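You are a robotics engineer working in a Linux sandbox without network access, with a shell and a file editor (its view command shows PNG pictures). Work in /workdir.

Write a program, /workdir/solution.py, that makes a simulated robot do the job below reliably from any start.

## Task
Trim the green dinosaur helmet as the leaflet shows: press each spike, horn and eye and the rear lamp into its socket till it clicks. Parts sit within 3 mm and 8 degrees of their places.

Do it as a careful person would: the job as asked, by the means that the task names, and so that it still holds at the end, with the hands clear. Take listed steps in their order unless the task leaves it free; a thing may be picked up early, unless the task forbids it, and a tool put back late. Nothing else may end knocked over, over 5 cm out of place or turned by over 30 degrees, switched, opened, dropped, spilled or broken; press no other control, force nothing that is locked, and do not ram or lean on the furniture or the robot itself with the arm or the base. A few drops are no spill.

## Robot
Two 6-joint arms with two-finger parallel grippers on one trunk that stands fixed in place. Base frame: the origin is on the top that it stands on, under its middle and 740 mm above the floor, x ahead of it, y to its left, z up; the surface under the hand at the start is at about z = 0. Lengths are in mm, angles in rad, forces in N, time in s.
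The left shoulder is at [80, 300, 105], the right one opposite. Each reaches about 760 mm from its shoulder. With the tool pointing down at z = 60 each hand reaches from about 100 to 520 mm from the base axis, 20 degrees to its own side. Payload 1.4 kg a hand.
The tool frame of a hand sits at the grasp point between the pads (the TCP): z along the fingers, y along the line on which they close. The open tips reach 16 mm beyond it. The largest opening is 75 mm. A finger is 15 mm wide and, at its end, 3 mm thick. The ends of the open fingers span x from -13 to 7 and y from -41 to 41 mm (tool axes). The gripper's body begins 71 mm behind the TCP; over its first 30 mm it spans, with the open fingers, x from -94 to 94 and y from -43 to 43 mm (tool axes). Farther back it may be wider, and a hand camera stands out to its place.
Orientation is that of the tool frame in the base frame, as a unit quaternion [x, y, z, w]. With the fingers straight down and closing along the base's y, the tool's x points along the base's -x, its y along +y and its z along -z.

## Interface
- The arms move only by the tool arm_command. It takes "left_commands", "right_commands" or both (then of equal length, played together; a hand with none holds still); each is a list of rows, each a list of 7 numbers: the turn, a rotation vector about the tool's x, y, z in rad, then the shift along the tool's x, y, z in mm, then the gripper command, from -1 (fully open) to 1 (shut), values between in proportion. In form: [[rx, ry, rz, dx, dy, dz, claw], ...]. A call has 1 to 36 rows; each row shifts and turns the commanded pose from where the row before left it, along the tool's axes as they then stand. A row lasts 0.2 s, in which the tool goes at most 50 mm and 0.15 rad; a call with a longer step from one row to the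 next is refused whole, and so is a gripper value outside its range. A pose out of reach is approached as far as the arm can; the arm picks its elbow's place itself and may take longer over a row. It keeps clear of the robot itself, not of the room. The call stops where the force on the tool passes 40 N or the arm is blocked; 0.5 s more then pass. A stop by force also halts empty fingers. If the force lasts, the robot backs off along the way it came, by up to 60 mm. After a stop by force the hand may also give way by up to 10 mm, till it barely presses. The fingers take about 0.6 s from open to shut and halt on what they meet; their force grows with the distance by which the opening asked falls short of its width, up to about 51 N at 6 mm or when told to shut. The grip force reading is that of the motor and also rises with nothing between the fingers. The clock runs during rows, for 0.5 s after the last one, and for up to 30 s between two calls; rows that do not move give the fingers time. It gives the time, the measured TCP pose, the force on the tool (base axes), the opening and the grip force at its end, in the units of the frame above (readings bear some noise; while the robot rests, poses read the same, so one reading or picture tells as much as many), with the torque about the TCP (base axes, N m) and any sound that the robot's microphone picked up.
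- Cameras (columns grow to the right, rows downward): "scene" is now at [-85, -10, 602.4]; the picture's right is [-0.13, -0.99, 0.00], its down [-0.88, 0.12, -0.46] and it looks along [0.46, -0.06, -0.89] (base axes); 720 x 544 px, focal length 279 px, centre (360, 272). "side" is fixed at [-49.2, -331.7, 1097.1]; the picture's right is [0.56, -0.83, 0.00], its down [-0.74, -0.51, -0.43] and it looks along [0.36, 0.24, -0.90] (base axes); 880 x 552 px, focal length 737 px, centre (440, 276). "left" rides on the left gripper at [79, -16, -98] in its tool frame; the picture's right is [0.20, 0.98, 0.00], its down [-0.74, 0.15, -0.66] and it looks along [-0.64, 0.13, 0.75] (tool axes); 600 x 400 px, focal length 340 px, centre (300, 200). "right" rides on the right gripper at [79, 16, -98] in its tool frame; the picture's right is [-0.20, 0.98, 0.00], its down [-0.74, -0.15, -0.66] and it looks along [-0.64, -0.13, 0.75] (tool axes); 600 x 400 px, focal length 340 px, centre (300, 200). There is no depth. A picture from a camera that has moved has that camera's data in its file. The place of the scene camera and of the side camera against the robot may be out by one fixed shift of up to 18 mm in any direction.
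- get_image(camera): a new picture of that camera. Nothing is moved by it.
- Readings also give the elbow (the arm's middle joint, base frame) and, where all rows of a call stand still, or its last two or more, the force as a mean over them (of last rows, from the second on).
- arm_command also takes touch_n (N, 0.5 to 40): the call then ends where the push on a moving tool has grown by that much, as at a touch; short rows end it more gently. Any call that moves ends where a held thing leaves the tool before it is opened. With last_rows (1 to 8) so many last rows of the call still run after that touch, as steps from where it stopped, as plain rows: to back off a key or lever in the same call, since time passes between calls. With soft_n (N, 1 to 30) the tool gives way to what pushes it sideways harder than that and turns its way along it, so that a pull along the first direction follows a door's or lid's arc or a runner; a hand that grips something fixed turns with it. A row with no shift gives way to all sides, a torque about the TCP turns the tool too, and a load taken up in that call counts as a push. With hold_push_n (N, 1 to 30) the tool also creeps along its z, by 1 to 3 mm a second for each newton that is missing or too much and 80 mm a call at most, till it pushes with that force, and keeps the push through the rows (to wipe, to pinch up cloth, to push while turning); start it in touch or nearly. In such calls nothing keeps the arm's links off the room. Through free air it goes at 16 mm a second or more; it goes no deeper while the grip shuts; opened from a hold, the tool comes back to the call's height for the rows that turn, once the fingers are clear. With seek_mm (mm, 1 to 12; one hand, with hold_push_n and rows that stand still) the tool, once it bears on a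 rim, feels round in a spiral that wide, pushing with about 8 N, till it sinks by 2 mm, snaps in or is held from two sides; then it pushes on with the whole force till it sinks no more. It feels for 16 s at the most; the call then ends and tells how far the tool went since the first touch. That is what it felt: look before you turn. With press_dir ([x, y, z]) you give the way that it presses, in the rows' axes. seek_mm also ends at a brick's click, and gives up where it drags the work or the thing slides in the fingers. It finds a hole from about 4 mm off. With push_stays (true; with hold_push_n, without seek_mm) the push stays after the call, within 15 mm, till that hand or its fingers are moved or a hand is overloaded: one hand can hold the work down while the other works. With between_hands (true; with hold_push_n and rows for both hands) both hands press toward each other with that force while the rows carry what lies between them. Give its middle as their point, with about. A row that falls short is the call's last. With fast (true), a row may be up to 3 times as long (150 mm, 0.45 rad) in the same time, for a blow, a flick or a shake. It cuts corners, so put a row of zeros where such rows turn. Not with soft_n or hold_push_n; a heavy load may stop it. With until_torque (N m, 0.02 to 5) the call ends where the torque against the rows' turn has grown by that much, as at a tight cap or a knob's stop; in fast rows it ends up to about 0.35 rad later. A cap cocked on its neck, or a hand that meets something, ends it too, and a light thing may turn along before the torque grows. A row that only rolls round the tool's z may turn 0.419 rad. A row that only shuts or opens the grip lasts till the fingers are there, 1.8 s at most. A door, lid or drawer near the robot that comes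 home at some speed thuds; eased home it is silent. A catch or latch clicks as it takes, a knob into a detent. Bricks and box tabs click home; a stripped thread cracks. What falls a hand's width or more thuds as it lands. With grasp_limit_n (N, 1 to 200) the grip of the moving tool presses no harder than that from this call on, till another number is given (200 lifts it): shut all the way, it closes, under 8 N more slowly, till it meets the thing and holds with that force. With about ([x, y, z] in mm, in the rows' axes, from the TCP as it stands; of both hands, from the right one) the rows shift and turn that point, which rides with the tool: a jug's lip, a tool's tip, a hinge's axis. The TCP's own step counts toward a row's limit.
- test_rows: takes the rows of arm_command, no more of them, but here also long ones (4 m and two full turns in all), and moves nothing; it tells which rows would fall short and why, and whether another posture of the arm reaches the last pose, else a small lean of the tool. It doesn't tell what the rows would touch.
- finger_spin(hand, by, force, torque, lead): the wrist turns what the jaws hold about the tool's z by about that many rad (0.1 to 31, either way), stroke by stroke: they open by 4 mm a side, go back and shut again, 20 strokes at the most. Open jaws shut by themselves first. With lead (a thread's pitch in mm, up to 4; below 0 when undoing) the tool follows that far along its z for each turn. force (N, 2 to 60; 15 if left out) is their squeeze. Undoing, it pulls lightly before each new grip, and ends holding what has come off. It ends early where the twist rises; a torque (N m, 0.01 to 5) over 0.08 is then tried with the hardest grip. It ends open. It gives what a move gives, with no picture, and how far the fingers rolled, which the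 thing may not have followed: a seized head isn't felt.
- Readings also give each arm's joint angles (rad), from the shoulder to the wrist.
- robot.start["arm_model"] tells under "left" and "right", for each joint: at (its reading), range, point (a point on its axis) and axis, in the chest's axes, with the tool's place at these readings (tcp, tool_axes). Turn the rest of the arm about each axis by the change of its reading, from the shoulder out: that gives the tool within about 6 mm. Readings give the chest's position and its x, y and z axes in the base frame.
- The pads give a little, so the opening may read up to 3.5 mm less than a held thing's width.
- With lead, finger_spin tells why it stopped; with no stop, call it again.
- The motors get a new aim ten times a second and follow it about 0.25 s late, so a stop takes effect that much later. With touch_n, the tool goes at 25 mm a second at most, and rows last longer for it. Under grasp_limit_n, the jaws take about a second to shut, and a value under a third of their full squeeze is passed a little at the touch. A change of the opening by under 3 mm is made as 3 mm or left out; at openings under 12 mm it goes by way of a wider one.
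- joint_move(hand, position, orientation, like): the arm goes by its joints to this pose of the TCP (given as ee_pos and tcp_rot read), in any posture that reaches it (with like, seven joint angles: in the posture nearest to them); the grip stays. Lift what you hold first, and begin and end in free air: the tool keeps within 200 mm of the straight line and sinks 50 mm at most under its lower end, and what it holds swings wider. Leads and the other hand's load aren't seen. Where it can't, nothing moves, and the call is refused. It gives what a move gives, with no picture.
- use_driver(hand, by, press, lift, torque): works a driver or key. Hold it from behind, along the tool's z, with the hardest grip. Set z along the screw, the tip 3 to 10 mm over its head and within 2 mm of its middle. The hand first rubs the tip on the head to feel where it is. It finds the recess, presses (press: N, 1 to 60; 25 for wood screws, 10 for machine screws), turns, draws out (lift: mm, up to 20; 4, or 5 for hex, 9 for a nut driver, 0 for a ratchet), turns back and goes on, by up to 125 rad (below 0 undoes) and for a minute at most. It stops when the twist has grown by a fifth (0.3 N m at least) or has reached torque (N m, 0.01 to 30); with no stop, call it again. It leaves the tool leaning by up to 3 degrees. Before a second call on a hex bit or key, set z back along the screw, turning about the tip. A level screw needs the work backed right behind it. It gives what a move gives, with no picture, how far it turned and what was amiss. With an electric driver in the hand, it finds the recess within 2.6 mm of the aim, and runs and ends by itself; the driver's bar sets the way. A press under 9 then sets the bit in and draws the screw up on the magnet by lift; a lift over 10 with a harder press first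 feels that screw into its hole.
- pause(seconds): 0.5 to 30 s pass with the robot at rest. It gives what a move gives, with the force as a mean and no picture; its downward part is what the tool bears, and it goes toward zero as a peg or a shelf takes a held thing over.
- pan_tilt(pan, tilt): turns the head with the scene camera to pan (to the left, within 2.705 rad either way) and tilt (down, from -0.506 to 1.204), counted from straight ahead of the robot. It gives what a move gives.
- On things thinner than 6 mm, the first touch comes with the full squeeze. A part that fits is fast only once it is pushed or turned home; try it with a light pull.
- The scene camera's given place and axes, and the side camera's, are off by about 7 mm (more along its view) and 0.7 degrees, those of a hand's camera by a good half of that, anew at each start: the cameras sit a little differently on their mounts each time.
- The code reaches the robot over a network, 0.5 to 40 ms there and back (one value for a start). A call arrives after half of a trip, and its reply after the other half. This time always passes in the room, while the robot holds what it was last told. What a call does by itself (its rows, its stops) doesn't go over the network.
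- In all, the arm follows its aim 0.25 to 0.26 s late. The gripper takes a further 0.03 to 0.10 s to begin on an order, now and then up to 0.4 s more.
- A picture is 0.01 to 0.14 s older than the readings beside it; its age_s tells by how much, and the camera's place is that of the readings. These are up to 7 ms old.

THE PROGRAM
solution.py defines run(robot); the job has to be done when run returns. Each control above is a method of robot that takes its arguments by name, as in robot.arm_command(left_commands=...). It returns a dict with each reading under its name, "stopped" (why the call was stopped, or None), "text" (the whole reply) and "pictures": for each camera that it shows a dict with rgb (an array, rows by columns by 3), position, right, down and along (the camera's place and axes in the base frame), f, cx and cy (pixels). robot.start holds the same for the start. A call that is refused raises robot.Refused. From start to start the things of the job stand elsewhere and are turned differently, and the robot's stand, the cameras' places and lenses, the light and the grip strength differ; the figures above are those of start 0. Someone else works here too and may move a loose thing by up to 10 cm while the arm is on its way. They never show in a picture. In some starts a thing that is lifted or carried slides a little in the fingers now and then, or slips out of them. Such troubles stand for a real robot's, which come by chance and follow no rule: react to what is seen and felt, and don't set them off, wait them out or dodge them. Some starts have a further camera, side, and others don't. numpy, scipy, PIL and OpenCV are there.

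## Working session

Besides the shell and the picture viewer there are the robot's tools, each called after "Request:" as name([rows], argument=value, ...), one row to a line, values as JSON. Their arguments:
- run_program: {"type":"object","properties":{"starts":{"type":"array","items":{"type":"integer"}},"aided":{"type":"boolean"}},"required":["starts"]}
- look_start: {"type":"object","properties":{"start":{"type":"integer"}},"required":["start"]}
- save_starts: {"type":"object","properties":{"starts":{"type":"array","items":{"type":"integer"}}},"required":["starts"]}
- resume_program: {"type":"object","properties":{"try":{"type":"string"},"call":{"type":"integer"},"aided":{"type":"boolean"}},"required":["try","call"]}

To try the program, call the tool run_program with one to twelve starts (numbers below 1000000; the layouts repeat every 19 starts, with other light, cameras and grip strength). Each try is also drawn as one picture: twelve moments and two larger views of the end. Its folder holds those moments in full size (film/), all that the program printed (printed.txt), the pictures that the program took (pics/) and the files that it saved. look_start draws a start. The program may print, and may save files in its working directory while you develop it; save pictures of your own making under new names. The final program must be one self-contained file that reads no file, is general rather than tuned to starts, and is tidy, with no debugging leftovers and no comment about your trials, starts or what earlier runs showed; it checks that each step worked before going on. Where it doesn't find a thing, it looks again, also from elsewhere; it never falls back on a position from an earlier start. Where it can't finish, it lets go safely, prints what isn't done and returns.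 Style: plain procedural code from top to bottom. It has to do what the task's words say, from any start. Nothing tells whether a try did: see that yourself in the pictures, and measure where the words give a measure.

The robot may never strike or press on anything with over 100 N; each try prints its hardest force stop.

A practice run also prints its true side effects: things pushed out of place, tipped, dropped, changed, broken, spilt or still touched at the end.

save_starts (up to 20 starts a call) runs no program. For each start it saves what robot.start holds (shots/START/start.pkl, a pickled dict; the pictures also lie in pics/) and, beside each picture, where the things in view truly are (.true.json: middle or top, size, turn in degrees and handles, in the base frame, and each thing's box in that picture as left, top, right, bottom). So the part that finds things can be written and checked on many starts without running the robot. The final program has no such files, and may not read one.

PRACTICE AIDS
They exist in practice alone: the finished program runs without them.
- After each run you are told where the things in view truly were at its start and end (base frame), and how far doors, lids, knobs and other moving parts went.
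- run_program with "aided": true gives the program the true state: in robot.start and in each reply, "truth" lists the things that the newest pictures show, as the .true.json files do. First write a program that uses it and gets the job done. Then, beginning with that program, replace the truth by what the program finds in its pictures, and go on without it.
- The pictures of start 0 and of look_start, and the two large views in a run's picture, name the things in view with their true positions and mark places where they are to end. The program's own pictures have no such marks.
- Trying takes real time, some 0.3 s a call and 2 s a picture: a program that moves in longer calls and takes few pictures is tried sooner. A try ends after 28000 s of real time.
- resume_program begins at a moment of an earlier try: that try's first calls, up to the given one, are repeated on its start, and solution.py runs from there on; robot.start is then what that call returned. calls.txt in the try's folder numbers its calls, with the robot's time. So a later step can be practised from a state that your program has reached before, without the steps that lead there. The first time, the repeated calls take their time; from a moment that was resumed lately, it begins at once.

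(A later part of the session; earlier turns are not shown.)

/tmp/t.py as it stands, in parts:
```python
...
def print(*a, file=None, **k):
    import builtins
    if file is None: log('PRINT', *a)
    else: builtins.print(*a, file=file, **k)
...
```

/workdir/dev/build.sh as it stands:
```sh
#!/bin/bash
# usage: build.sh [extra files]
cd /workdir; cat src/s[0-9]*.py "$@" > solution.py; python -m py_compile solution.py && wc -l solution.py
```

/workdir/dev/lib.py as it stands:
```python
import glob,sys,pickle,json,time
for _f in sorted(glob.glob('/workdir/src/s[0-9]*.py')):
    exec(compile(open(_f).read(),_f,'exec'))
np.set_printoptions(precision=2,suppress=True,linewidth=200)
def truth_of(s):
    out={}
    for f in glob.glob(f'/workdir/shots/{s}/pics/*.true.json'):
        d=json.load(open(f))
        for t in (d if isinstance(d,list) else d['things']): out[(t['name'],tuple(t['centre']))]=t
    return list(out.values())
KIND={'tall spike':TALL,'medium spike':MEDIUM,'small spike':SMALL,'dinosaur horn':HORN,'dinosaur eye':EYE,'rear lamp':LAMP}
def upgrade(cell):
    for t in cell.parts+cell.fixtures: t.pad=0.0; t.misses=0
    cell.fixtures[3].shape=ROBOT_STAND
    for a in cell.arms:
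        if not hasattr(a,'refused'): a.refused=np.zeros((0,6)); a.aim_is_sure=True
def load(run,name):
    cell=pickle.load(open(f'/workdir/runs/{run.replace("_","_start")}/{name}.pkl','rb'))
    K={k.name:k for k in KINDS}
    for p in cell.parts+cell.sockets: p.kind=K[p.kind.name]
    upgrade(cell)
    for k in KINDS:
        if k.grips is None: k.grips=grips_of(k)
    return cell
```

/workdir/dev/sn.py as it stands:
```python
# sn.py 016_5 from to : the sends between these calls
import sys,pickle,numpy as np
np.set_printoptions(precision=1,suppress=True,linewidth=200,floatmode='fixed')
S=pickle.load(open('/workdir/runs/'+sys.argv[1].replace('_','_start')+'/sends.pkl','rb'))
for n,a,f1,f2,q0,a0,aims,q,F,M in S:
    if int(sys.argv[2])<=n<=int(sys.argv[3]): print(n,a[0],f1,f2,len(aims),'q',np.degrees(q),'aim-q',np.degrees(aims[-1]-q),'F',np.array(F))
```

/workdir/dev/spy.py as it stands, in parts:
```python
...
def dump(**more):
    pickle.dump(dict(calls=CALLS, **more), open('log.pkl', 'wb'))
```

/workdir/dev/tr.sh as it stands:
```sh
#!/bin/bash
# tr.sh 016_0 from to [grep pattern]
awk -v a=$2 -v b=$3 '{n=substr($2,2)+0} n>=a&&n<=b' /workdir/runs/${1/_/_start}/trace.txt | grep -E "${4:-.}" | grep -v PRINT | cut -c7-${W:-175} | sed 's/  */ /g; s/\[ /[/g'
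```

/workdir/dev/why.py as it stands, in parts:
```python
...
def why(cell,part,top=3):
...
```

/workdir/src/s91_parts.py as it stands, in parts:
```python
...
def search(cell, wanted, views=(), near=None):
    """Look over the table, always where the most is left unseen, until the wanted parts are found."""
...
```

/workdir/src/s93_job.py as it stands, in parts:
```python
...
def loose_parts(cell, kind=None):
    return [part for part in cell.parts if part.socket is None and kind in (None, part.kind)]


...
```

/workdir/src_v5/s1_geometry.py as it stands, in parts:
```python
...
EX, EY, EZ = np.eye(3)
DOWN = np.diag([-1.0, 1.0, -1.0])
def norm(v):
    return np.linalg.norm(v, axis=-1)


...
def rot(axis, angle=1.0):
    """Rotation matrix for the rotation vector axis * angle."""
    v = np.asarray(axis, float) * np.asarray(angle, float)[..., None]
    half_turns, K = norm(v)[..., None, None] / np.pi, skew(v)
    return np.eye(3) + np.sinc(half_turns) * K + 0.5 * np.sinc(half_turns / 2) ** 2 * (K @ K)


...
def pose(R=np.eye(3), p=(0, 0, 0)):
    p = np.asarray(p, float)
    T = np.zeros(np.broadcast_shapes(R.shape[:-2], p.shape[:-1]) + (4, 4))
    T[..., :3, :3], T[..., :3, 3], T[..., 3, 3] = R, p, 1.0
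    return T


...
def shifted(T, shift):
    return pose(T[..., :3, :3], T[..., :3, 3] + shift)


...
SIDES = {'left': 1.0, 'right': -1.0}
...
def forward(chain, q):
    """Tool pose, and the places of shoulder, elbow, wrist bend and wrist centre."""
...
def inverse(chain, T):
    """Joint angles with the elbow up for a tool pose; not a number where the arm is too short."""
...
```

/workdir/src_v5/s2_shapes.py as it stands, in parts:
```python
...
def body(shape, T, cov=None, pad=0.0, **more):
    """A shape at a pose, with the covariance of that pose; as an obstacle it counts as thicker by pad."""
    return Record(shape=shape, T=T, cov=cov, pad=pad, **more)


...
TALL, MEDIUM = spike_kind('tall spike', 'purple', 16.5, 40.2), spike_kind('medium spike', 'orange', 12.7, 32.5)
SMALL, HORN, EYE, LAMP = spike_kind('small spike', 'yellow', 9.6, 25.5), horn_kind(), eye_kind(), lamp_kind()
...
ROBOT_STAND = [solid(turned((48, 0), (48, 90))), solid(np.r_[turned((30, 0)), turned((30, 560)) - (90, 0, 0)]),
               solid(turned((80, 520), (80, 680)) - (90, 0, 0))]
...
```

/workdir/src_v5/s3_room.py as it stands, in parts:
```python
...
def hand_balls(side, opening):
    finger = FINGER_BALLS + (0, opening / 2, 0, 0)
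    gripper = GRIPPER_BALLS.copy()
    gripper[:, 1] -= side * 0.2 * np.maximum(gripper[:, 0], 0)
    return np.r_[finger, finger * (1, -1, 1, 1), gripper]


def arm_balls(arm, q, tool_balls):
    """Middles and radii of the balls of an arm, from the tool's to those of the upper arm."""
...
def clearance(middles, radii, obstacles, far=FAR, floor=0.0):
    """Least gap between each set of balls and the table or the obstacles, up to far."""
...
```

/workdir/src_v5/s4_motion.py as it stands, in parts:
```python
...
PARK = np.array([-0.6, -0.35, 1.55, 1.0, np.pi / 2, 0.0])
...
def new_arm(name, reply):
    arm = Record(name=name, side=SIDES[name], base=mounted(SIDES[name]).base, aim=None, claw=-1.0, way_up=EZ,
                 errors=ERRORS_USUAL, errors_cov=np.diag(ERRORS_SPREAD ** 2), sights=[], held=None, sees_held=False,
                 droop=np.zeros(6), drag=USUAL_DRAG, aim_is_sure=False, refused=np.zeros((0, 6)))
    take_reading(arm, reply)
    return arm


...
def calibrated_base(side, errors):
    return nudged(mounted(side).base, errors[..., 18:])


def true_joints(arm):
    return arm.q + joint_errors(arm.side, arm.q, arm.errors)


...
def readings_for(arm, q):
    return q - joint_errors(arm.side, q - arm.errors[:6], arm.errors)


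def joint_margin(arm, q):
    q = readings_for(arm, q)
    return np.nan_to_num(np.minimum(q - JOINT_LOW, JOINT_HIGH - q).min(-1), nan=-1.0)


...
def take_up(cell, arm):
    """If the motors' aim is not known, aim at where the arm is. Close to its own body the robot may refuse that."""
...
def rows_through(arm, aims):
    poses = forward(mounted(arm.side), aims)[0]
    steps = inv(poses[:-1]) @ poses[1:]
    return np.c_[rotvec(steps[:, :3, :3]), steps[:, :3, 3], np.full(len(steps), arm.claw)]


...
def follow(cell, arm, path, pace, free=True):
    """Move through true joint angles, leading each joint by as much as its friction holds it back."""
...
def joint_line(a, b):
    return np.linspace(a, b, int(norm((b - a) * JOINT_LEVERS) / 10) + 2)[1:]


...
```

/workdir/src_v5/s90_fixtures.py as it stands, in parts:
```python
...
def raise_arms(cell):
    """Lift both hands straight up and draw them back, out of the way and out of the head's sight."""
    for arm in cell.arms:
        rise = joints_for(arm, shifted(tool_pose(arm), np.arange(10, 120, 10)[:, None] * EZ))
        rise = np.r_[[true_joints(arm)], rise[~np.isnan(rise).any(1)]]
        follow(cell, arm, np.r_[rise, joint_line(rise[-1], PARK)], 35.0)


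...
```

```bash
cd /workdir; grep -h HEARD runs/01[6-9]_*/trace.txt runs/02*/trace.txt | sed 's/.*HEARD//' | sort | uniq -c; grep "pop" runs/01[6-9]_*/trace.txt runs/02*/trace.txt | cut -c1-100; W=200 dev/tr.sh 026_23 700 716 | cut -c1-150; cd dev; python sn.py 026_23 705 714 | cut -c1-200; ls ../runs/026_start23/; cat ../runs/026_start23/printed.txt
```

```text
      8  ['heard: pop']
    240  ['heard: snap']
      6  ['heard: thud']
runs/018_start26/trace.txt: 1999 #985 HEARD ['heard: pop']
runs/018_start32/trace.txt: 1714 #757 HEARD ['heard: pop']
runs/026_start21/trace.txt: 1044 #715 HEARD ['heard: pop']
runs/026_start23/trace.txt: 1108 #710 HEARD ['heard: pop']
runs/026_start28/trace.txt: 1089 #684 HEARD ['heard: pop']
runs/026_start29/trace.txt: 1416 #852 HEARD ['heard: pop']
runs/026_start35/trace.txt: 1282 #795 HEARD ['heard: pop']
runs/026_start36/trace.txt: 1492 #1038 HEARD ['heard: pop']
#700 settle 2 0.3
#702 push F 3.4 side 0.3 depth -7.8 side 1.9 turn 0.7 w17.8 
#703 anchor green 0.50/359 hand [-0.2 0.1 -0.0][2.0 1.3 0.1] thing 
#703 held 0.94/26 w17.8 change [0.1 -3.2 -0.2][0.3 -0.1 0.2] vs plan [-0.1 -0.5 0.2][-0.5 -0.1 -1.9] ov184
#704 anchor green 0.70/420 hand [0.0 -0.1 -0.1][-0.0 0.3 -0.1] thing 
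#704 second 0.91/24 [0.5 2.0 -1.2][-0.5 0.3 0.6] ov185
#704 TAP from [-0.0 0.0 4.0] read [-1.0 -1.6 -10.7] seen [0.4 -0.1 -10.1] W
#705 push F 12.1 side 4.3 depth -2.2 side 2.4 turn 0.5 w17.8 
#706 anchor green 0.50/345 hand [-0.4 -0.2 0.3][3.9 3.4 1.7] thing 
#706 held 0.94/26 w17.8 change [-0.3 -2.2 0.7][0.0 0.0 -0.0] vs plan [-0.1 -0.4 0.2][-0.5 -0.1 -1.9] ov186
#707 anchor green 0.72/418 hand [-0.0 -0.0 0.0][-0.2 0.8 0.1] thing 
#707 second 0.92/24 [0.5 2.1 -1.3][-0.6 0.4 0.6] ov187
#707 more from [0.2 -0.3 3.6] read [-2.3 -3.9 -13.3] seen [0.6 -0.2 -10.3] W
#708 push F 18.5 side 6.7 depth -2.6 side 1.5 turn 0.4 w17.8 
#709 HEARD ['heard: snap']
#709 push F 21.3 side 5.3 depth -2.0 side 1.4 turn 0.4 w17.8 CLICK
#710 HEARD ['heard: pop']
705 l _ press 3 q [ 68.9  19.1 136.6 -72.2 126.1  16.8] aim-q [-0.3  2.8  0.3  6.5 -2.1 -0.2] F [-6.2  8.6  7.2]
708 l _ press 3 q [ 68.9  19.5 136.6 -72.1 126.0  16.8] aim-q [-0.1  4.2  1.1 12.0 -3.6 -0.2] F [-9.9 12.9 11.1]
709 l _ press 3 q [ 69.0  19.8 136.6 -72.3 125.9  16.6] aim-q [-0.1  5.0  1.5 15.9 -4.6  0.0] F [-10.2  13.1  14.3]
710 l let_go ease 3 q [ 69.0  19.6 136.5 -73.6 126.5  15.8] aim-q [-0.0  0.1 -0.1  1.2 -0.7  0.7] F [-1.4  0.8  1.1]
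711 l let_go set_opening 1 q [ 68.8  19.6 136.6 -73.6 126.2  16.1] aim-q [ 0.1  0.1 -0.2  1.3 -0.4  0.4] F [-0.5 -0.1  0.7]
712 l glide follow 5 q [ 69.2  13.5 138.4 -69.7 126.8  15.9] aim-q [ 0.1 -0.9  0.7  0.5  0.1 -0.3] F [ 0.1 -0.8 -0.8]
714 r travel follow 23 q [-34.5 -18.5  85.7  57.7  87.7   2.3] aim-q [-0.9 -0.6  0.2 -1.1 -0.6 -0.6] F [ 0.5  1.6 -0.9]
c1001.pkl
c1015.pkl
c1017.pkl
c1034.pkl
c1044.pkl
c123.pkl
c135.pkl
c171.pkl
c184.pkl
c200.pkl
c213.pkl
c241.pkl
c254.pkl
c289.pkl
c299.pkl
c318.pkl
c328.pkl
c356.pkl
c369.pkl
c418.pkl
c430.pkl
c448.pkl
c462.pkl
c478.pkl
c489.pkl
c524.pkl
c534.pkl
c560.pkl
c575.pkl
c622.pkl
c631.pkl
c646.pkl
c659.pkl
c685.pkl
c76.pkl
c762.pkl
c773.pkl
c811.pkl
c820.pkl
c86.pkl
c860.pkl
c870.pkl
c888.pkl
c899.pkl
c940.pkl
c957.pkl
c966.pkl
c997.pkl
calls.txt
film
film.png
ov
pics
printed.txt
sends.pkl
solution.py
survey.pkl
trace.txt
real 3397 sim 1742 clicked 11
```

```bash
cd /workdir/dev; for a in "018_26 985" "018_32 757" "026_28 684" "026_29 852" "026_35 795" "026_36 1038"; do set -- $a; echo == $a; grep -E "DELIVER" ../runs/${1/_/_start}/trace.txt | awk -v n=$2 '{c=substr($2,2)+0; if(c<n) l=$0} END{print l}' | cut -c1-100; (cd ..; W=130 dev/tr.sh $1 $(($2-4)) $(($2+1)) | grep -E "push|HEARD|more"); python sn.py $1 $(($2-1)) $(($2+2)) | cut -c1-170; done
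```

```text
== 018_26 985
 1970 #964 DELIVER eye right w27 p-15 c0.0 ->S 1.7 [ 273.2 -261.9   92.0]
#981 more from [0.2 -0.5 3.6] read [1.1 0.2 -11.8] seen [0.2 -1.5 -12.4] W
#982 push F 14.8 side 2.8 depth -0.2 side 0.3 turn 0.2 w25.1 
#983 push F 21.3 side 1.9 depth -0.6 side 0.9 turn 0.2 w25.1 
#984 HEARD ['heard: snap']
#984 push F 22.4 side 0.1 depth -0.8 side 0.8 turn 0.3 w25.1 CLICK
#985 HEARD ['heard: pop']
984 r _ press 3 q [-24.9 -19.1 135.6  49.7  43.3  -8.6] aim-q [  2.1   1.6   0.7 -10.3  -1.0   1.0] F [-15.3 -11.0  12.2]
985 r let_go ease 3 q [-25.2 -19.4 135.5  50.5  43.5  -8.7] aim-q [ 0.7  0.0 -0.1 -0.9 -0.3  0.3] F [-0.1  0.4 -1.2]
986 r let_go set_opening 1 q [-25.2 -19.4 135.5  50.5  43.5  -8.7] aim-q [ 0.7 -0.0 -0.1 -0.9 -0.3  0.3] F [-0.3 -0.5 -0.8]
987 r glide follow 5 q [-30.7 -21.0 132.7  60.3  42.5 -16.8] aim-q [-0.1 -0.3 -0.7  0.3 -0.4 -0.3] F [ 1.0  0.9 -1.5]
== 018_32 757
 1667 #730 DELIVER eye right w27 p30 c0.3 ->S 4.0 [286.5 -75.2  91.7]
#753 push F 15.1 side 1.8 depth -0.9 side 0.3 turn 0.2 w25.2 
#754 push F 16.6 side 1.5 depth -0.4 side 0.2 turn 0.1 w25.2 
#755 push F 19.7 side 2.1 depth -0.5 side 0.2 turn 0.1 w25.2 
#756 HEARD ['heard: snap']
#756 push F 25.0 side 0.6 depth -1.1 side 1.0 turn 0.4 w25.2 CLICK
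#757 HEARD ['heard: pop']
756 r _ press 3 q [ 65.4  12.6 103.6  72.1 115.3 -89.7] aim-q [-6.0  2.8  2.0  1.0  8.2  0.0] F [-17.3  12.4  13.1]
757 r let_go ease 3 q [ 65.8  12.3 103.5  72.1 114.6 -89.7] aim-q [-1.5  0.7 -0.5 -0.5  1.0 -0.0] F [0.4 0.2 0.6]
758 r let_go set_opening 1 q [ 65.7  12.3 103.5  72.2 114.7 -89.7] aim-q [-1.5  0.7 -0.5 -0.6  0.9 -0.0] F [ 0.1 -0.4 -0.5]
759 r glide follow 5 q [ 69.3  13.1  99.7  76.7 114.1 -86.0] aim-q [-0.8  1.0 -1.2 -0.1 -0.2  0.4] F [-1.3 -0.5 -1.3]
== 026_28 684
 1032 #620 DELIVER horn left w19 p0 c0.0 ->S 0.3 [332.7 -70.5 122.2]
#680 push F 18.7 side 0.9 depth -0.7 side 0.1 turn 0.2 w17.8 
#681 push F 23.2 side 0.7 depth -1.0 side 0.5 turn 0.1 w17.8 
#682 push F 24.1 side 0.4 depth -2.3 side 1.0 turn 0.2 w17.8 
#683 HEARD ['heard: snap']
#683 push F 28.4 side 0.7 depth -3.6 side 1.7 turn 0.4 w17.8 CLICK
#684 HEARD ['heard: pop']
683 l _ press 3 q [54.2 19.8 83.0 41.2 86.2 -2.0] aim-q [  1.2   7.7   2.9 -10.4  -0.6   0.1] F [-7.2 15.4 22.8]
684 l let_go ease 3 q [54.0 18.9 82.5 42.0 86.2 -2.1] aim-q [ 0.3  0.6  0.6 -1.0  0.1  0.0] F [-1.0  1.2  1.1]
685 l let_go set_opening 1 q [54.1 19.0 82.5 41.9 86.2 -2.0] aim-q [ 0.2  0.6  0.7 -0.8  0.0 -0.0] F [-0.4  1.8  1.2]
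686 l glide follow 5 q [53.7 16.2 81.8 45.6 86.0 -2.5] aim-q [-0.3 -1.2 -0.1  0.0 -0.4 -0.2] F [-0.3 -0.4 -0.8]
== 026_29 852
 1380 #816 DELIVER horn right w19 p65 c0.0 ->S 1.9 [ 334.1 -169.8  122.2]
#849 more from [-0.8 -1.2 3.2] read [-2.4 -0.1 -15.9] seen [0.2 -0.5 -12.2] -
#850 push F 15.8 side 1.1 depth -1.0 side 0.6 turn 0.3 w17.8 
#851 HEARD ['heard: snap']
#851 push F 19.2 side 0.9 depth -1.1 side 0.4 turn 0.3 w17.8 CLICK
#852 HEARD ['heard: pop']
851 r _ press 3 q [ 16.8   3.4  98.3  76.3  64.0 -94.8] aim-q [-2.0  3.4  2.6 -1.5 13.5  0.3] F [-6.1 10.1 15.2]
852 r let_go ease 3 q [ 16.9   3.1  98.1  76.5  62.8 -94.9] aim-q [ 0.6  0.2 -0.2  0.1  1.4  0.7] F [1.2 0.7 0.1]
853 r let_go set_opening 1 q [ 16.9   3.2  98.1  76.6  63.1 -95.0] aim-q [ 0.7  0.2 -0.2  0.1  1.0  0.9] F [ 0.6 -0.6  0.2]
854 r glide follow 5 q [ 20.1   2.3  94.3  79.6  63.1 -91.2] aim-q [ 0.7 -0.3 -1.2  0.7 -0.4  0.6] F [ 0.5 -0.8 -0.6]
== 026_35 795
 1255 #771 DELIVER eye right w27 p70 c0.0 ->S 1.9 [ 282.0 -128.2   91.7]
#791 more from [-0.2 -0.1 4.0] read [-2.2 0.9 -14.7] seen [-0.4 -0.7 -10.9] W
#792 push F 14.6 side 1.7 depth -1.4 side 0.4 turn 0.3 w25.2 
#793 push F 18.1 side 1.4 depth -1.6 side 0.9 turn 0.3 w25.2 
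#794 HEARD ['heard: snap']
#794 push F 21.8 side 4.0 depth -1.3 side 0.5 turn 0.2 w25.2 CLICK
#795 HEARD ['heard: pop']
794 r _ press 3 q [  36.6   -2.3  111.6   68.1   74.8 -101.0] aim-q [-3.3  2.6  1.5 -6.8 16.2 -0.3] F [-13.0   9.6  15.2]
795 r let_go ease 3 q [  36.7   -2.7  111.5   68.4   73.4 -101.0] aim-q [-0.1  0.1  0.0 -0.4  1.4  0.1] F [ 1.1  0.8 -0.4]
796 r let_go set_opening 1 q [  36.6   -2.6  111.5   68.4   73.6 -101.0] aim-q [ 0.1  0.0  0.0 -0.3  1.2  0.1] F [ 0.8  0.6 -0.2]
797 r glide follow 5 q [ 40.9  -4.7 110.0  70.5  74.4 -96.5] aim-q [ 0.5 -0.6 -0.6  0.3  0.4  0.5] F [-0.2 -0.4 -1.2]
== 026_36 1038
 1455 #1012 DELIVER eye right w27 p10 c0.0 ->S 9.5 [292.2 -81.3  91.6]
#1034 more from [0.2 -0.1 4.1] read [-1.2 0.1 -11.4] seen [-0.5 -0.3 -10.6] -
#1035 push F 15.8 side 1.1 depth -0.9 side 0.3 turn 0.2 w25.1 
#1036 push F 17.6 side 1.5 depth -0.7 side 0.4 turn 0.3 w25.1 
#1037 HEARD ['heard: snap']
#1037 push F 19.3 side 1.7 depth -0.9 side 1.0 turn 0.4 w25.1 CLICK
#1038 HEARD ['heard: pop']
#1039 HEARD ['heard: snap']
1037 r _ press 3 q [ 72.1  17.3 109.0  59.8 139.8 -27.6] aim-q [-4.4  2.4  2.3  0.4  0.3 -0.4] F [-14.2   9.5   9.2]
1038 r let_go ease 3 q [ 72.4  17.1 109.0  59.7 139.8 -27.6] aim-q [-0.7  0.6 -0.1 -0.5  0.5 -0.3] F [-3.0  1.1  1.3]
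1039 r let_go set_opening 1 q [ 72.4  17.1 109.0  59.7 139.9 -27.6] aim-q [-0.7  0.6 -0.1 -0.6  0.4 -0.3] F [-0.4  1.0 -1.0]
1040 r glide follow 5 q [ 75.8  18.4 103.9  67.5 139.5 -22.4] aim-q [-0.1  1.1 -0.4 -0.3 -0.1  0.3] F [ 0.7 -0.5 -0.3]
```

```bash
cd /workdir; W=150 dev/tr.sh 026_41 240 347 | grep -vE "anchor|PRINT|held|second" | awk '{k=$0; sub(/^#[0-9]+ /,"",k); if(k!=p) print; p=k}' | head -50; echo; W=150 dev/tr.sh 026_49 830 880 | grep -vE "anchor|PRINT|held|second"| awk '{k=$0; sub(/^#[0-9]+ /,"",k); if(k!=p) print; p=k}' | head -30; sed -n 95,166p src/s1_geometry.py
```

```text
#241 TAP from [0.0 0.0 4.0] read [-1.0 -0.3 -10.0] seen [1.4 -0.4 -12.9] -
#242 push F 9.5 side 0.8 depth -1.6 side 1.1 turn 0.3 w11.2 
#244 more from [0.1 0.0 4.0] read [0.3 -0.4 -11.7] seen [1.5 -0.1 -13.0] -
#245 push F 15.7 side 1.1 depth -1.1 side 0.4 turn 0.3 w11.2 
#246 HEARD ['heard: snap']
#246 push F 18.3 side 1.5 depth -2.5 side 0.6 turn 0.2 w11.2 CLICK
#261 examine medium spike 0.70 [130.8 -234.9 5.8] ov68
#261 inspect medium spike [130.8 -234.9 5.8] tilt 90 moved [-2.1 -2.4 -0.1]
#261 PICK medium spike left w29 p-60 c4.3 ->T 14.4 [485.4 150.7 6.0]
#265 SETBACK the left arm would fall short
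#265 PICK medium spike left w29 p-55 c4.3 ->T 19.3 [485.4 150.7 6.0]
#266 SETBACK the left arm would fall short
#266 PICK medium spike left w44 p120 c2.0 ->T 23.2 [480.0 149.2 6.0]
#267 SETBACK the left arm would fall short
#270 CHECK True 0.66 [0.0 0.0 0.0][0.0 0.0 0.0]
#270 PICK medium spike left w44 p120 c2.0 ->T 23.3 [485.4 150.7 6.0]
#273 SETBACK the left arm would fall short
#273 SHOVE medium spike [130.8 -234.9 5.8]
#280 settle 3 1.0
#283 shoved to [124.7 -279.9 5.8]
#285 SETBACK a place is out of sight of both hands
#294 CHECK True 0.65 [0.0 0.0 0.0][0.0 0.0 0.0]
#296 SETBACK a place is out of sight of both hands
#299 CHECK True 0.65 [0.0 0.0 0.0][0.0 0.0 0.0]
#301 SETBACK a place is out of sight of both hands
#310 CHECK True 0.65 [0.0 0.0 0.0][0.0 0.0 0.0]
#312 SETBACK a place is out of sight of both hands
#315 CHECK True 0.65 [0.0 0.0 0.0][0.0 0.0 0.0]
#326 examine medium spike 0.73 [119.5 -271.7 6.4] ov70
#326 inspect medium spike [119.5 -271.7 6.4] tilt 91 moved [-5.2 8.2 0.6]
#326 SHOVE medium spike [119.5 -271.7 6.4]
#330 SETBACK the left arm would fall short
#330 SHOVE medium spike [119.5 -271.7 6.4]
#331 SETBACK the left arm would fall short
#331 SHOVE medium spike [119.5 -271.7 6.4]
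#331 SETBACK no way to grip or to push the medium spike
#334 CHECK True 0.65 [0.0 0.0 0.0][0.0 0.0 0.0]
#334 SHOVE medium spike [119.5 -271.7 6.4]
#334 SETBACK no way to grip or to push the medium spike
#334 SHOVE medium spike [119.5 -271.7 6.4]
#334 SETBACK no way to grip or to push the medium spike
#334 SHOVE medium spike [119.5 -271.7 6.4]
#334 SETBACK no way to grip or to push the medium spike
#337 CHECK True 0.69 [0.0 0.0 0.0][0.0 0.0 0.0]
#337 SHOVE medium spike [119.5 -271.7 6.4]
#340 SETBACK the left arm would fall short
#340 SHOVE medium spike [119.5 -271.7 6.4]
#341 SETBACK the left arm would fall short
#341 SHOVE medium spike [119.5 -271.7 6.4]
#341 SETBACK no way to grip or to push the medium spike

#830 push F 17.1 side 1.7 depth -0.4 side 0.0 turn 0.2 w17.6 
#831 HEARD ['heard: snap']
#831 push F 18.2 side 2.4 depth -1.4 side 0.1 turn 0.2 w17.6 CLICK
#839 SETBACK a place is out of sight of both hands
#842 CHECK True 0.66 [0.0 0.0 0.0][0.0 0.0 0.0]
#844 SETBACK a place is out of sight of both hands
#847 CHECK True 0.66 [0.0 0.0 0.0][0.0 0.0 0.0]
#849 SETBACK a place is out of sight of both hands
#852 CHECK True 0.65 [0.0 0.0 0.0][0.0 0.0 0.0]
#854 SETBACK a place is out of sight of both hands
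#857 CHECK True 0.64 [0.0 0.0 0.0][0.0 0.0 0.0]
#859 SETBACK a place is out of sight of both hands
#862 CHECK True 0.65 [0.0 0.0 0.0][0.0 0.0 0.0]
#864 SETBACK a place is out of sight of both hands
#867 CHECK True 0.65 [0.0 0.0 0.0][0.0 0.0 0.0]
#869 SETBACK a place is out of sight of both hands
#872 CHECK True 0.64 [0.0 0.0 0.0][0.0 0.0 0.0]
#874 SETBACK a place is out of sight of both hands
#877 CHECK True 0.64 [0.0 0.0 0.0][0.0 0.0 0.0]
#879 SETBACK a place is out of sight of both hands
def spread(turn, shift):
    """Covariance of a step from its standard deviations."""
    return np.diag(np.r_[np.broadcast_to(turn, 3), np.broadcast_to(shift, 3)] ** 2.0)


def grid(*axes):
    return np.array(list(itertools.product(*axes)), float)


def circle(count):
    angles = np.arange(count) * 2 * np.pi / count
    return np.c_[np.cos(angles), np.sin(angles)]


# ---------------------------------------------------------------- arm kinematics

SIDES = {'left': 1.0, 'right': -1.0}
JOINT_LOW = np.array([-2.583, -1.536, 0.035, -1.536, 0.035, -2.059])
JOINT_HIGH = np.array([3.019, 2.059, 3.054, 1.536, 3.107, 2.059])
JOINT_LEVERS = np.array([420.0, 440.0, 360.0, 260.0, 190.0, 130.0])
UPPER_ARM, FOREARM, FOREARM_BEND = 264.0, np.hypot(245.0, 60.0), np.arctan2(60.0, 245.0)
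SHOULDER_OFFSET, WRIST_LINK, WRIST_TO_TCP = 20.0, 74.0, np.array([44.0, 0.0, 166.3])


def mounted(side):
    """An arm's chain as the robot takes it to be: its side and the pose of its foot."""
    return Record(side=side, base=pose(p=(60.0, 300.0 * side, 105.0)))


def forward(chain, q):
    """Tool pose, and the places of shoulder, elbow, wrist bend and wrist centre."""
    side, q = chain.side, np.moveaxis(np.asarray(q, float), -1, 0)
    swing = rot(EZ, -side * q[0])

    def link(length, angle):
        return length * (np.sin(angle)[..., None] * swing[..., 0] + np.cos(angle)[..., None] * EZ)

    pitch = q[1] + q[2] + q[3]
    shoulder = SHOULDER_OFFSET * swing[..., 0]
    elbow = shoulder + link(UPPER_ARM, q[1])
    bend = elbow + link(FOREARM, q[1] + q[2] - FOREARM_BEND)
    wrist = bend + link(WRIST_LINK, pitch)
    R = swing @ rot(EY, pitch - np.pi) @ rot(EX, side * (q[4] - np.pi / 2)) @ rot(EZ, side * q[5]) @ DOWN
    links = np.stack([shoulder, elbow, bend, wrist], -2)
    return chain.base @ pose(R, wrist + R @ WRIST_TO_TCP), apply(chain.base, links)


def inverse(chain, T):
    """Joint angles with the elbow up for a tool pose; not a number where the arm is too short."""
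    side, T = chain.side, inv(chain.base) @ T
    R = T[..., :3, :3]
    x, y, z = np.moveaxis(T[..., :3, 3] - R @ WRIST_TO_TCP, -1, 0)
    swing = np.arctan2(y, x)
    ahead = np.cos(swing) * R[..., 0, 2] + np.sin(swing) * R[..., 1, 2]
    lean = np.arcsin(np.clip(np.cos(swing) * R[..., 1, 2] - np.sin(swing) * R[..., 0, 2], -1, 1))
    pitch = (np.arctan2(ahead, R[..., 2, 2]) + 0.3) % (2 * np.pi) - 0.3
    out = np.hypot(x, y) - SHOULDER_OFFSET - WRIST_LINK * np.sin(pitch)
    up = z - WRIST_LINK * np.cos(pitch)
    cosine = (out ** 2 + up ** 2 - UPPER_ARM ** 2 - FOREARM ** 2) / (2 * UPPER_ARM * FOREARM)
    elbow = np.arccos(np.where(abs(cosine) < 0.98, cosine, np.nan))
    lift = np.arctan2(out, up) - np.arctan2(FOREARM * np.sin(elbow), UPPER_ARM + FOREARM * np.cos(elbow))
    across = np.stack([np.cos(swing) * np.cos(pitch), np.sin(swing) * np.cos(pitch), -np.sin(pitch)], -1)
    roll = np.arctan2((across * R[..., 1]).sum(-1), (across * R[..., 0]).sum(-1))
    elbow = elbow + FOREARM_BEND
    return np.stack([-side * swing, lift, elbow, pitch - lift - elbow, np.pi / 2 + side * lean, side * roll], -1)


def jacobian(chain, q):
    """Step of the tool per rad of each joint."""
    q = np.asarray(q)[..., None, :]
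    steps = step_between(forward(chain, q)[0], forward(chain, q + 1e-5 * np.eye(6))[0])
    return np.swapaxes(steps, -1, -2) / 1e-5
```

```bash
cd /workdir/dev; head -c 1500 self4.py; cat > w1.py <<'E'
from why import *
for run,n,kind in (('026_41','c261',MEDIUM),('026_28','c697',HORN),('026_46','c564',SMALL)):
    cell=load(run,n)
    for a in cell.arms: a.q=readings_for(a,PARK); a.base=calibrated_base(a.side,a.errors)
    part=loose_parts(cell,kind)[0]; print(run,part.T[:3,3],part.T[:3,2])
    why(cell,part,4)
for run,n in (('026_41','c270'),('026_28','c728'),('026_46','c564')):
    cell=load(run,n)
    for a in cell.arms:
        for q in a.refused:
            T,l=forward(a,q); print(a.name,np.degrees(q).round(0),T[:3,3].round(0),T[:3,2].round(2),l.round(0).tolist()[1:], clearance(*arm_balls(a,q,hand_balls(a.side,40.)),[body(ROBOT_STAND,np.eye(4))],99,-np.inf).round(0))
E
OMP_NUM_THREADS=1 python w1.py
```

```text
from lib import *
pos,neg=pickle.load(open('/tmp/self.pkl','rb'))
PTS={'tip':[(0,38,8),(0,-38,8)],'mid':[(-40,48,-30),(-40,-48,-30)],'back':[(-88,55,-62),(-88,-55,-62)],'front':[(0,55,-62),(0,-55,-62)],'cam':[(84,-16,-108)]}
def feats(side,Q):
    ch=mounted(side); T,links=forward(ch,Q); out={}
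    A,B=links[:,0,None],links[:,1,None]
    for k,p in PTS.items():
        P=apply(T,np.array(p)*(1,side,1)); t=np.clip(((P-A)*(B-A)).sum(-1)/((B-A)**2).sum(-1),0,1)[...,None]
        out[k]=norm(P-A-t*(B-A)).min(1)
    m,r=arm_balls(ch,Q,hand_balls(side,75.))
    for nm,ix in {'trunk':[0],'column':[1],'plate':[3,5],'base':[4,6]}.items():
        out[nm]=clearance(m,r,[body([ROBOT_STAND[i] for i in ix],np.eye(4))],150.,-900)
    return out
def both(L):
    res={}
    for side in (1.,-1.):
        for k,v in feats(side,np.array([x[1] for x in L if x[0]==side])).items(): res.setdefault(k,[]).append(v)
    return {k:np.concatenate(v) for k,v in res.items()}
pickle.dump((both(pos),both(neg)),open('/tmp/self2.pkl','wb'))
026_41 [ 130.82 -234.91    5.8 ] [ 0.83  0.56 -0.  ]
left 6
  w29 p-60 6.7 post 2.1 [ 78.  46.  64.  46.  71. -34.] {'floor': 2, 'helmet': 12, 'jig': 6, 'stand': 2}
  w44 p-60 13.8 post 2.0 [ 84.  44.  68.  41. 103.  25.] {'floor': 0, 'jig': 4, 'stand': -3}
  w44 p120 13.8 post 2.0 [ 84.  44.  68.  41. 103.  25.] {'floor': 0, 'jig': 4, 'stand': -3}
  w44 p290 14.3 post 2.8 [82. 57. 43. 63. 98. 25.] {'floor': 1, 'jig': 3, 'stand': -3}
right 0
026_28 [ 196.74 -199.89   12.73] [-0.98  0.07 -0.19]
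left 67
  w19 p85 0.0 post 0.0 [  87.   38.   81.   43.  103. -100.] {'floor': 1}
  w19 p280 0.0 post 0.0 [ 79.  39.  76.  45. 105.  72.] {'floor': 0}
  w19 p270 0.6 post 0.0 [75. 42. 69. 51. 95. 69.] {'floor': 4, 'helmet': 9, 'small spike': 11}
  w19 p70 1.2 post 1.1 [ 92.  41.  84.  38. 120. -96.] {'floor': 0, 'stand': 6}
right 203
  w19 p280 0.3 post 0.3 [ 55. -14. 141.  55. 115.  59.] {'floor': 0}
  w19 p270 0.4 post 0.4 [ 37. -22. 145.  49.  97.  41.] {'floor': 5}
  w19 p90 0.4 post 0.2 [ 73.   4. 136.  69. 106. -97.] {'floor': 0, 'small spike': 13}
  w19 p-60 1.5 post 0.8 [ 74. -17. 148.  56. 132.  78.] {'floor': 1}
026_46 [140.45 228.81   6.47] [0.01 1.   0.03]
left 19
  w27 p240 2.8 post 1.5 [ 67.   8. 136.  65. 102. -21.] {'floor': 2, 'stand': 8, 'tray0': 12}
  w36 p65 3.7 post 1.7 [ 19.   5. 136.  65.  83.  17.] {'floor': 1, 'own': 5, 'tray0': 4}
  w36 p250 4.6 post 2.2 [ 20.  -1. 138.  63.  84.  19.] {'floor': 2, 'own': 2, 'stand': 14, 'tray0': 9}
  w36 p75 7.3 post 2.8 [ 22.  -7. 141.  61.  85.  21.] {'floor': 2, 'own': -1, 'stand': 10, 'tray0': 13}
right 11
  w27 p130 3.5 post 1.3 [81. 33. 93. 12. 84. -6.] {'floor': 3, 'stand': 7}
  w27 p120 5.7 post 2.0 [ 85.  44.  70.  38. 105.  28.] {'floor': 0, 'stand': 2}
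left [ 78.  46.  64.  46.  71. -34.] [ 142. -220.   19.] [-0.23 -0.44 -0.87] [[103.0, 92.0, 283.0], [157.0, -153.0, 254.0], [163.0, -182.0, 186.0]] 3.0
left [ 77.  42.  73.  37.  68. -34.] [ 142. -219.   18.] [-0.26 -0.5  -0.82] [[104.0, 106.0, 296.0], [162.0, -135.0, 246.0], [170.0, -168.0, 180.0]] 11.0
left [ 84.  44.  54.  55. 103.  25.] [ 134. -221.   81.] [ 0.27 -0.4  -0.87] [[80.0, 96.0, 291.0], [107.0, -154.0, 314.0], [111.0, -186.0, 248.0]] 6.0
left [ 92.  41.  84.  38. 120. -96.] [ 185. -196.   22.] [ 0.49 -0.28 -0.83] [[72.0, 108.0, 297.0], [67.0, -128.0, 208.0], [66.0, -151.0, 138.0]] 9.0
left [ 91.  32.  65.  68. 116. -94.] [ 185. -166.  146.] [ 0.43 -0.22 -0.88] [[76.0, 138.0, 319.0], [74.0, -113.0, 344.0], [74.0, -131.0, 272.0]] 48.0
left [ 88.  41.  53.  75. 123. -94.] [ 225. -174.  149.] [ 0.56 -0.12 -0.82] [[85.0, 106.0, 295.0], [95.0, -143.0, 334.0], [96.0, -156.0, 261.0]] 47.0
left [ 88.  51.  44.  79. 118. -89.] [ 211. -188.   96.] [ 0.47 -0.06 -0.88] [[85.0, 74.0, 261.0], [95.0, -176.0, 296.0], [95.0, -183.0, 223.0]] 15.0
```

```bash
cd /workdir; cat > dev/exp8.py <<'E'
def run(robot):
    import pickle
    cell = Record(robot=robot, arms=[new_arm(name, robot.start) for name in SIDES], fixtures=[], clicked=False, setbacks=0, random=np.random.default_rng(0))
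    for a in cell.arms: a.errors = 0 * a.errors
    raise_arms(cell)
    r, out = cell.random, []
    stand = [body(ROBOT_STAND, np.eye(4))]
    for label, parkq, arms, N in (('park', PARK, (0, 1), 260), ('alt', np.array([-1.3, 0.15, 1.3, 1.0, np.pi / 2, 0]), (0,), 200)):
        right = cell.arms[1]
        follow(cell, right, joint_line(true_joints(right), parkq), 35.0)
        for a in arms:
            arm, n = cell.arms[a], 0
            while n < N:
                rad, ang = r.uniform(65, 190), r.uniform(-0.6, 1.7)
                p = np.array([60 + rad * np.cos(ang), -300 + rad * np.sin(ang), 20.0])
                lean = r.normal(0, 0.4, 3) * (1, 1, 0)
                T = pose(rot(lean) @ rot(EZ, r.uniform(0, 7)) @ DOWN, p)
                q = inverse(arm, shifted(T, np.linspace(130, 0, 12)[:, None] * EZ))
                if joint_margin(arm, q).min() < 0.03 or norm(lean) > 1.0: continue
                if clearance(*arm_balls(arm, q, hand_balls(arm.side, 75.)), stand, 30, -12).min() < -12: continue
                up = np.r_[q[0, 0], PARK[1:4], q[0, 4:]]
                path = np.r_[np.linspace(arm.aim, up, 13), np.linspace(up, q[0], 13)[1:-1], q]
                take_up(cell, arm)
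                try: text = robot.test_rows(**{arm.name + '_commands': rows_through(arm, path).tolist()})['text']
                except robot.Refused as e: text = 'REFUSED ' + str(e)
                out.append((label, arm.side, path[1:], text, right.aim)); n += 1
    pickle.dump(out, open('reach.pkl', 'wb'))
E
dev/build.sh dev/exp8.py
```

```text
2241 solution.py
```

Request:
run_program(starts=[1])

```text
start 1: the program ran to its end; ended at 48 s after 726 calls; force stops 0; side effects: none; picture: runs/027_start1/film.png
truly, at the start (base frame, mm): small spike middle [190.0, 186.0, 6.0], turned 51.0 degrees; tall spike middle [408.0, 80.0, 33.0], turned -90.0 degrees; tall spike middle [333.0, -460.0, 33.0], turned -90.0 degrees; medium spike middle [397.0, 315.0, 6.0], turned 51.0 degrees; small spike middle [384.0, -267.0, 6.0], turned -121.0 degrees; dinosaur horn middle [456.0, 112.0, 25.0], turned -53.0 degrees; dinosaur horn middle [391.0, -546.0, 9.0], turned -179.0 degrees; dinosaur eye middle [542.0, -12.0, 16.0], turned 165.0 degrees; dinosaur eye middle [263.0, -559.0, 16.0], turned -43.0 degrees; rear lamp middle [115.0, -43.0, 15.0], turned -65.0 degrees; dinosaur helmet middle [370.0, -120.0, 78.0], turned -90.0 degrees; leaflet middle [630.0, -371.0, 133.0], turned -92.0 degrees
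truly, at the end (base frame, mm): small spike middle [190.0, 186.0, 6.0], turned 51.0 degrees; tall spike middle [408.0, 80.0, 33.0], turned -90.0 degrees; tall spike middle [333.0, -460.0, 33.0], turned -90.0 degrees; medium spike middle [397.0, 315.0, 6.0], turned 51.0 degrees; small spike middle [384.0, -267.0, 6.0], turned -121.0 degrees; dinosaur horn middle [456.0, 112.0, 25.0], turned -53.0 degrees; dinosaur horn middle [391.0, -546.0, 9.0], turned -179.0 degrees; dinosaur eye middle [542.0, -12.0, 16.0], turned 165.0 degrees; dinosaur eye middle [263.0, -559.0, 16.0], turned -43.0 degrees; rear lamp middle [115.0, -43.0, 15.0], turned -65.0 degrees
```

```bash
cd /workdir/dev; cat > k3.py <<'E'
from lib import *
import re,collections
D=pickle.load(open('/workdir/runs/027_start1/reach.pkl','rb'))
C=collections.Counter(); ex={}
for label,side,path,text,rq in D:
    m=re.search(r'short: row (\d+)(.*)',text,re.S)
    key=(label,side,re.sub(r'[-\d.]+','N',m[2])[:95] if m else text[:30]); C[key]+=1; ex[key]=text
for k,v in sorted(C.items()): print(v,k)
print(list(ex.values())[1][:700])
E
python k3.py
```

```text
5 ('alt', 1.0, " (row N: the arm would meet the robot's body; short by N mm and N rad; no clear posture reaches")
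6 ('alt', 1.0, ", N (row N: the arm would meet the robot's body; short by N mm and N rad; no clear posture reac")
12 ('alt', 1.0, ", N, N (row N: the arm would meet the robot's body; short by N mm and N rad; no clear posture r")
1 ('alt', 1.0, ", N, N, N (row N: the arm would meet the robot's body; short by N mm and N rad; another posture")
20 ('alt', 1.0, ", N, N, N (row N: the arm would meet the robot's body; short by N mm and N rad; no clear postur")
10 ('alt', 1.0, ", N, N, N, N (row N: the arm would meet the robot's body; short by N mm and N rad; no clear pos")
1 ('alt', 1.0, ", N, N, N, N, N (row N: the arm would meet the robot's body; short by N mm and N rad; another p")
5 ('alt', 1.0, ", N, N, N, N, N (row N: the arm would meet the robot's body; short by N mm and N rad; no clear ")
1 ('alt', 1.0, ', N, N, N, N, N, N (row N: the arm would meet the other arm; short by N mm and N rad; another p')
1 ('alt', 1.0, ', N, N, N, N, N, N (row N: the arm would meet the other arm; short by N mm and N rad; no clear ')
2 ('alt', 1.0, ", N, N, N, N, N, N (row N: the arm would meet the robot's body; short by N mm and N rad; no cle")
1 ('alt', 1.0, ", N, N, N, N, N, N, N, N, N, N, N, N, N, N, N, N (row N: the arm would meet the robot's body; s")
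1 ('alt', 1.0, ", N, N, N, N, N, N, N, N, N, N, N, N, N, N, N, N, N (row N: the arm would meet the robot's body")
1 ('alt', 1.0, ', N, N, N, N, N, N, N, N, N, N, N, N, N, N, N, N, N, N, N, N (row N: the arm would meet the rob')
133 ('alt', 1.0, 'every row is in reach')
2 ('park', -1.0, " (row N: the arm would meet the robot's body; short by N mm and N rad; another posture of the a")
7 ('park', -1.0, " (row N: the arm would meet the robot's body; short by N mm and N rad; no clear posture reaches")
11 ('park', -1.0, ", N (row N: the arm would meet the robot's body; short by N mm and N rad; no clear posture reac")
16 ('park', -1.0, ", N, N (row N: the arm would meet the robot's body; short by N mm and N rad; no clear posture r")
4 ('park', -1.0, ", N, N, N (row N: the arm would meet the robot's body; short by N mm and N rad; another posture")
11 ('park', -1.0, ", N, N, N (row N: the arm would meet the robot's body; short by N mm and N rad; no clear postur")
4 ('park', -1.0, ", N, N, N, N (row N: the arm would meet the robot's body; short by N mm and N rad; another post")
11 ('park', -1.0, ", N, N, N, N (row N: the arm would meet the robot's body; short by N mm and N rad; no clear pos")
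1 ('park', -1.0, ", N, N, N, N, N (row N: the arm would meet the robot's body; short by N mm and N rad; another p")
10 ('park', -1.0, ", N, N, N, N, N (row N: the arm would meet the robot's body; short by N mm and N rad; no clear ")
2 ('park', -1.0, ", N, N, N, N, N, N (row N: the arm would meet the robot's body; short by N mm and N rad; anothe")
7 ('park', -1.0, ", N, N, N, N, N, N (row N: the arm would meet the robot's body; short by N mm and N rad; no cle")
1 ('park', -1.0, ", N, N, N, N, N, N, N (row N: the arm would meet the robot's body; short by N mm and N rad; ano")
6 ('park', -1.0, ", N, N, N, N, N, N, N (row N: the arm would meet the robot's body; short by N mm and N rad; no ")
4 ('park', -1.0, ", N, N, N, N, N, N, N, N (row N: the arm would meet the robot's body; short by N mm and N rad; ")
1 ('park', -1.0, ", N, N, N, N, N, N, N, N, N (row N: the arm would meet the robot's body; short by N mm and N ra")
1 ('park', -1.0, ", N, N, N, N, N, N, N, N, N, N, N, N, N, N, N, N, N (row N: the arm would meet the robot's body")
1 ('park', -1.0, ', N, N, N, N, N, N, N, N, N, N, N, N, N, N, N, N, N, N, N, N, N, N (row N: the arm would meet t')
160 ('park', -1.0, 'every row is in reach')
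1 ('park', 1.0, ' (row N: the arm would meet the other arm; short by N mm and N rad; another posture of the arm ')
1 ('park', 1.0, ' (row N: the arm would meet the other arm; short by N mm and N rad; no clear posture reaches th')
6 ('park', 1.0, " (row N: the arm would meet the robot's body; short by N mm and N rad; no clear posture reaches")
1 ('park', 1.0, ', N (row N: the arm would meet the other arm; short by N mm and N rad; another posture of the a')
1 ('park', 1.0, ', N (row N: the arm would meet the other arm; short by N mm and N rad; no clear posture reaches')
9 ('park', 1.0, ", N (row N: the arm would meet the robot's body; short by N mm and N rad; no clear posture reac")
3 ('park', 1.0, ', N, N (row N: the arm would meet the other arm; short by N mm and N rad; no clear posture reac')
2 ('park', 1.0, ", N, N (row N: the arm would meet the robot's body; short by N mm and N rad; another posture of")
14 ('park', 1.0, ", N, N (row N: the arm would meet the robot's body; short by N mm and N rad; no clear posture r")
2 ('park', 1.0, ', N, N, N (row N: the arm would meet the other arm; short by N mm and N rad; no clear posture r')
14 ('park', 1.0, ", N, N, N (row N: the arm would meet the robot's body; short by N mm and N rad; no clear postur")
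5 ('park', 1.0, ', N, N, N, N (row N: the arm would meet the other arm; short by N mm and N rad; no clear postur')
1 ('park', 1.0, ", N, N, N, N (row N: the arm would meet the robot's body; short by N mm and N rad; another post")
9 ('park', 1.0, ", N, N, N, N (row N: the arm would meet the robot's body; short by N mm and N rad; no clear pos")
2 ('park', 1.0, ', N, N, N, N, N (row N: the arm would meet the other arm; short by N mm and N rad; no clear pos')
3 ('park', 1.0, ", N, N, N, N, N (row N: the arm would meet the robot's body; short by N mm and N rad; no clear ")
8 ('park', 1.0, ', N, N, N, N, N, N (row N: the arm would meet the other arm; short by N mm and N rad; no clear ')
1 ('park', 1.0, ", N, N, N, N, N, N (row N: the arm would meet the robot's body; short by N mm and N rad; anothe")
2 ('park', 1.0, ", N, N, N, N, N, N (row N: the arm would meet the robot's body; short by N mm and N rad; no cle")
2 ('park', 1.0, ', N, N, N, N, N, N, N (row N: the arm would meet the other arm; short by N mm and N rad; anothe')
2 ('park', 1.0, ', N, N, N, N, N, N, N (row N: the arm would meet the other arm; short by N mm and N rad; no cle')
1 ('park', 1.0, ', N, N, N, N, N, N, N, N (row N: the arm would meet the other arm; short by N mm and N rad; ano')
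2 ('park', 1.0, ', N, N, N, N, N, N, N, N (row N: the arm would meet the other arm; short by N mm and N rad; no ')
1 ('park', 1.0, ', N, N, N, N, N, N, N, N, N (row N: the arm would meet the other arm; short by N mm and N rad; ')
1 ('park', 1.0, ', N, N, N, N, N, N, N, N, N, N, N (row N: the arm would meet the other arm; short by N mm and N')
3 ('park', 1.0, ', N, N, N, N, N, N, N, N, N, N, N, N (row N: the arm would meet the other arm; short by N mm an')
8 ('park', 1.0, ', N, N, N, N, N, N, N, N, N, N, N, N, N (row N: the arm would meet the other arm; short by N mm')
3 ('park', 1.0, ', N, N, N, N, N, N, N, N, N, N, N, N, N, N (row N: the arm would meet the other arm; short by N')
1 ('park', 1.0, ", N, N, N, N, N, N, N, N, N, N, N, N, N, N, N, N, N (row N: the arm would meet the robot's body")
1 ('park', 1.0, ", N, N, N, N, N, N, N, N, N, N, N, N, N, N, N, N, N, N (row N: the arm would meet the robot's b")
150 ('park', 1.0, 'every row is in reach')
left hand would fall short: row 27, 28, 29, 30, 31, 32, 33, 34, 35 (row 27: the arm would meet the other arm; short by 9.0 mm and 0.0 rad; another posture of the arm reaches the last pose)
```

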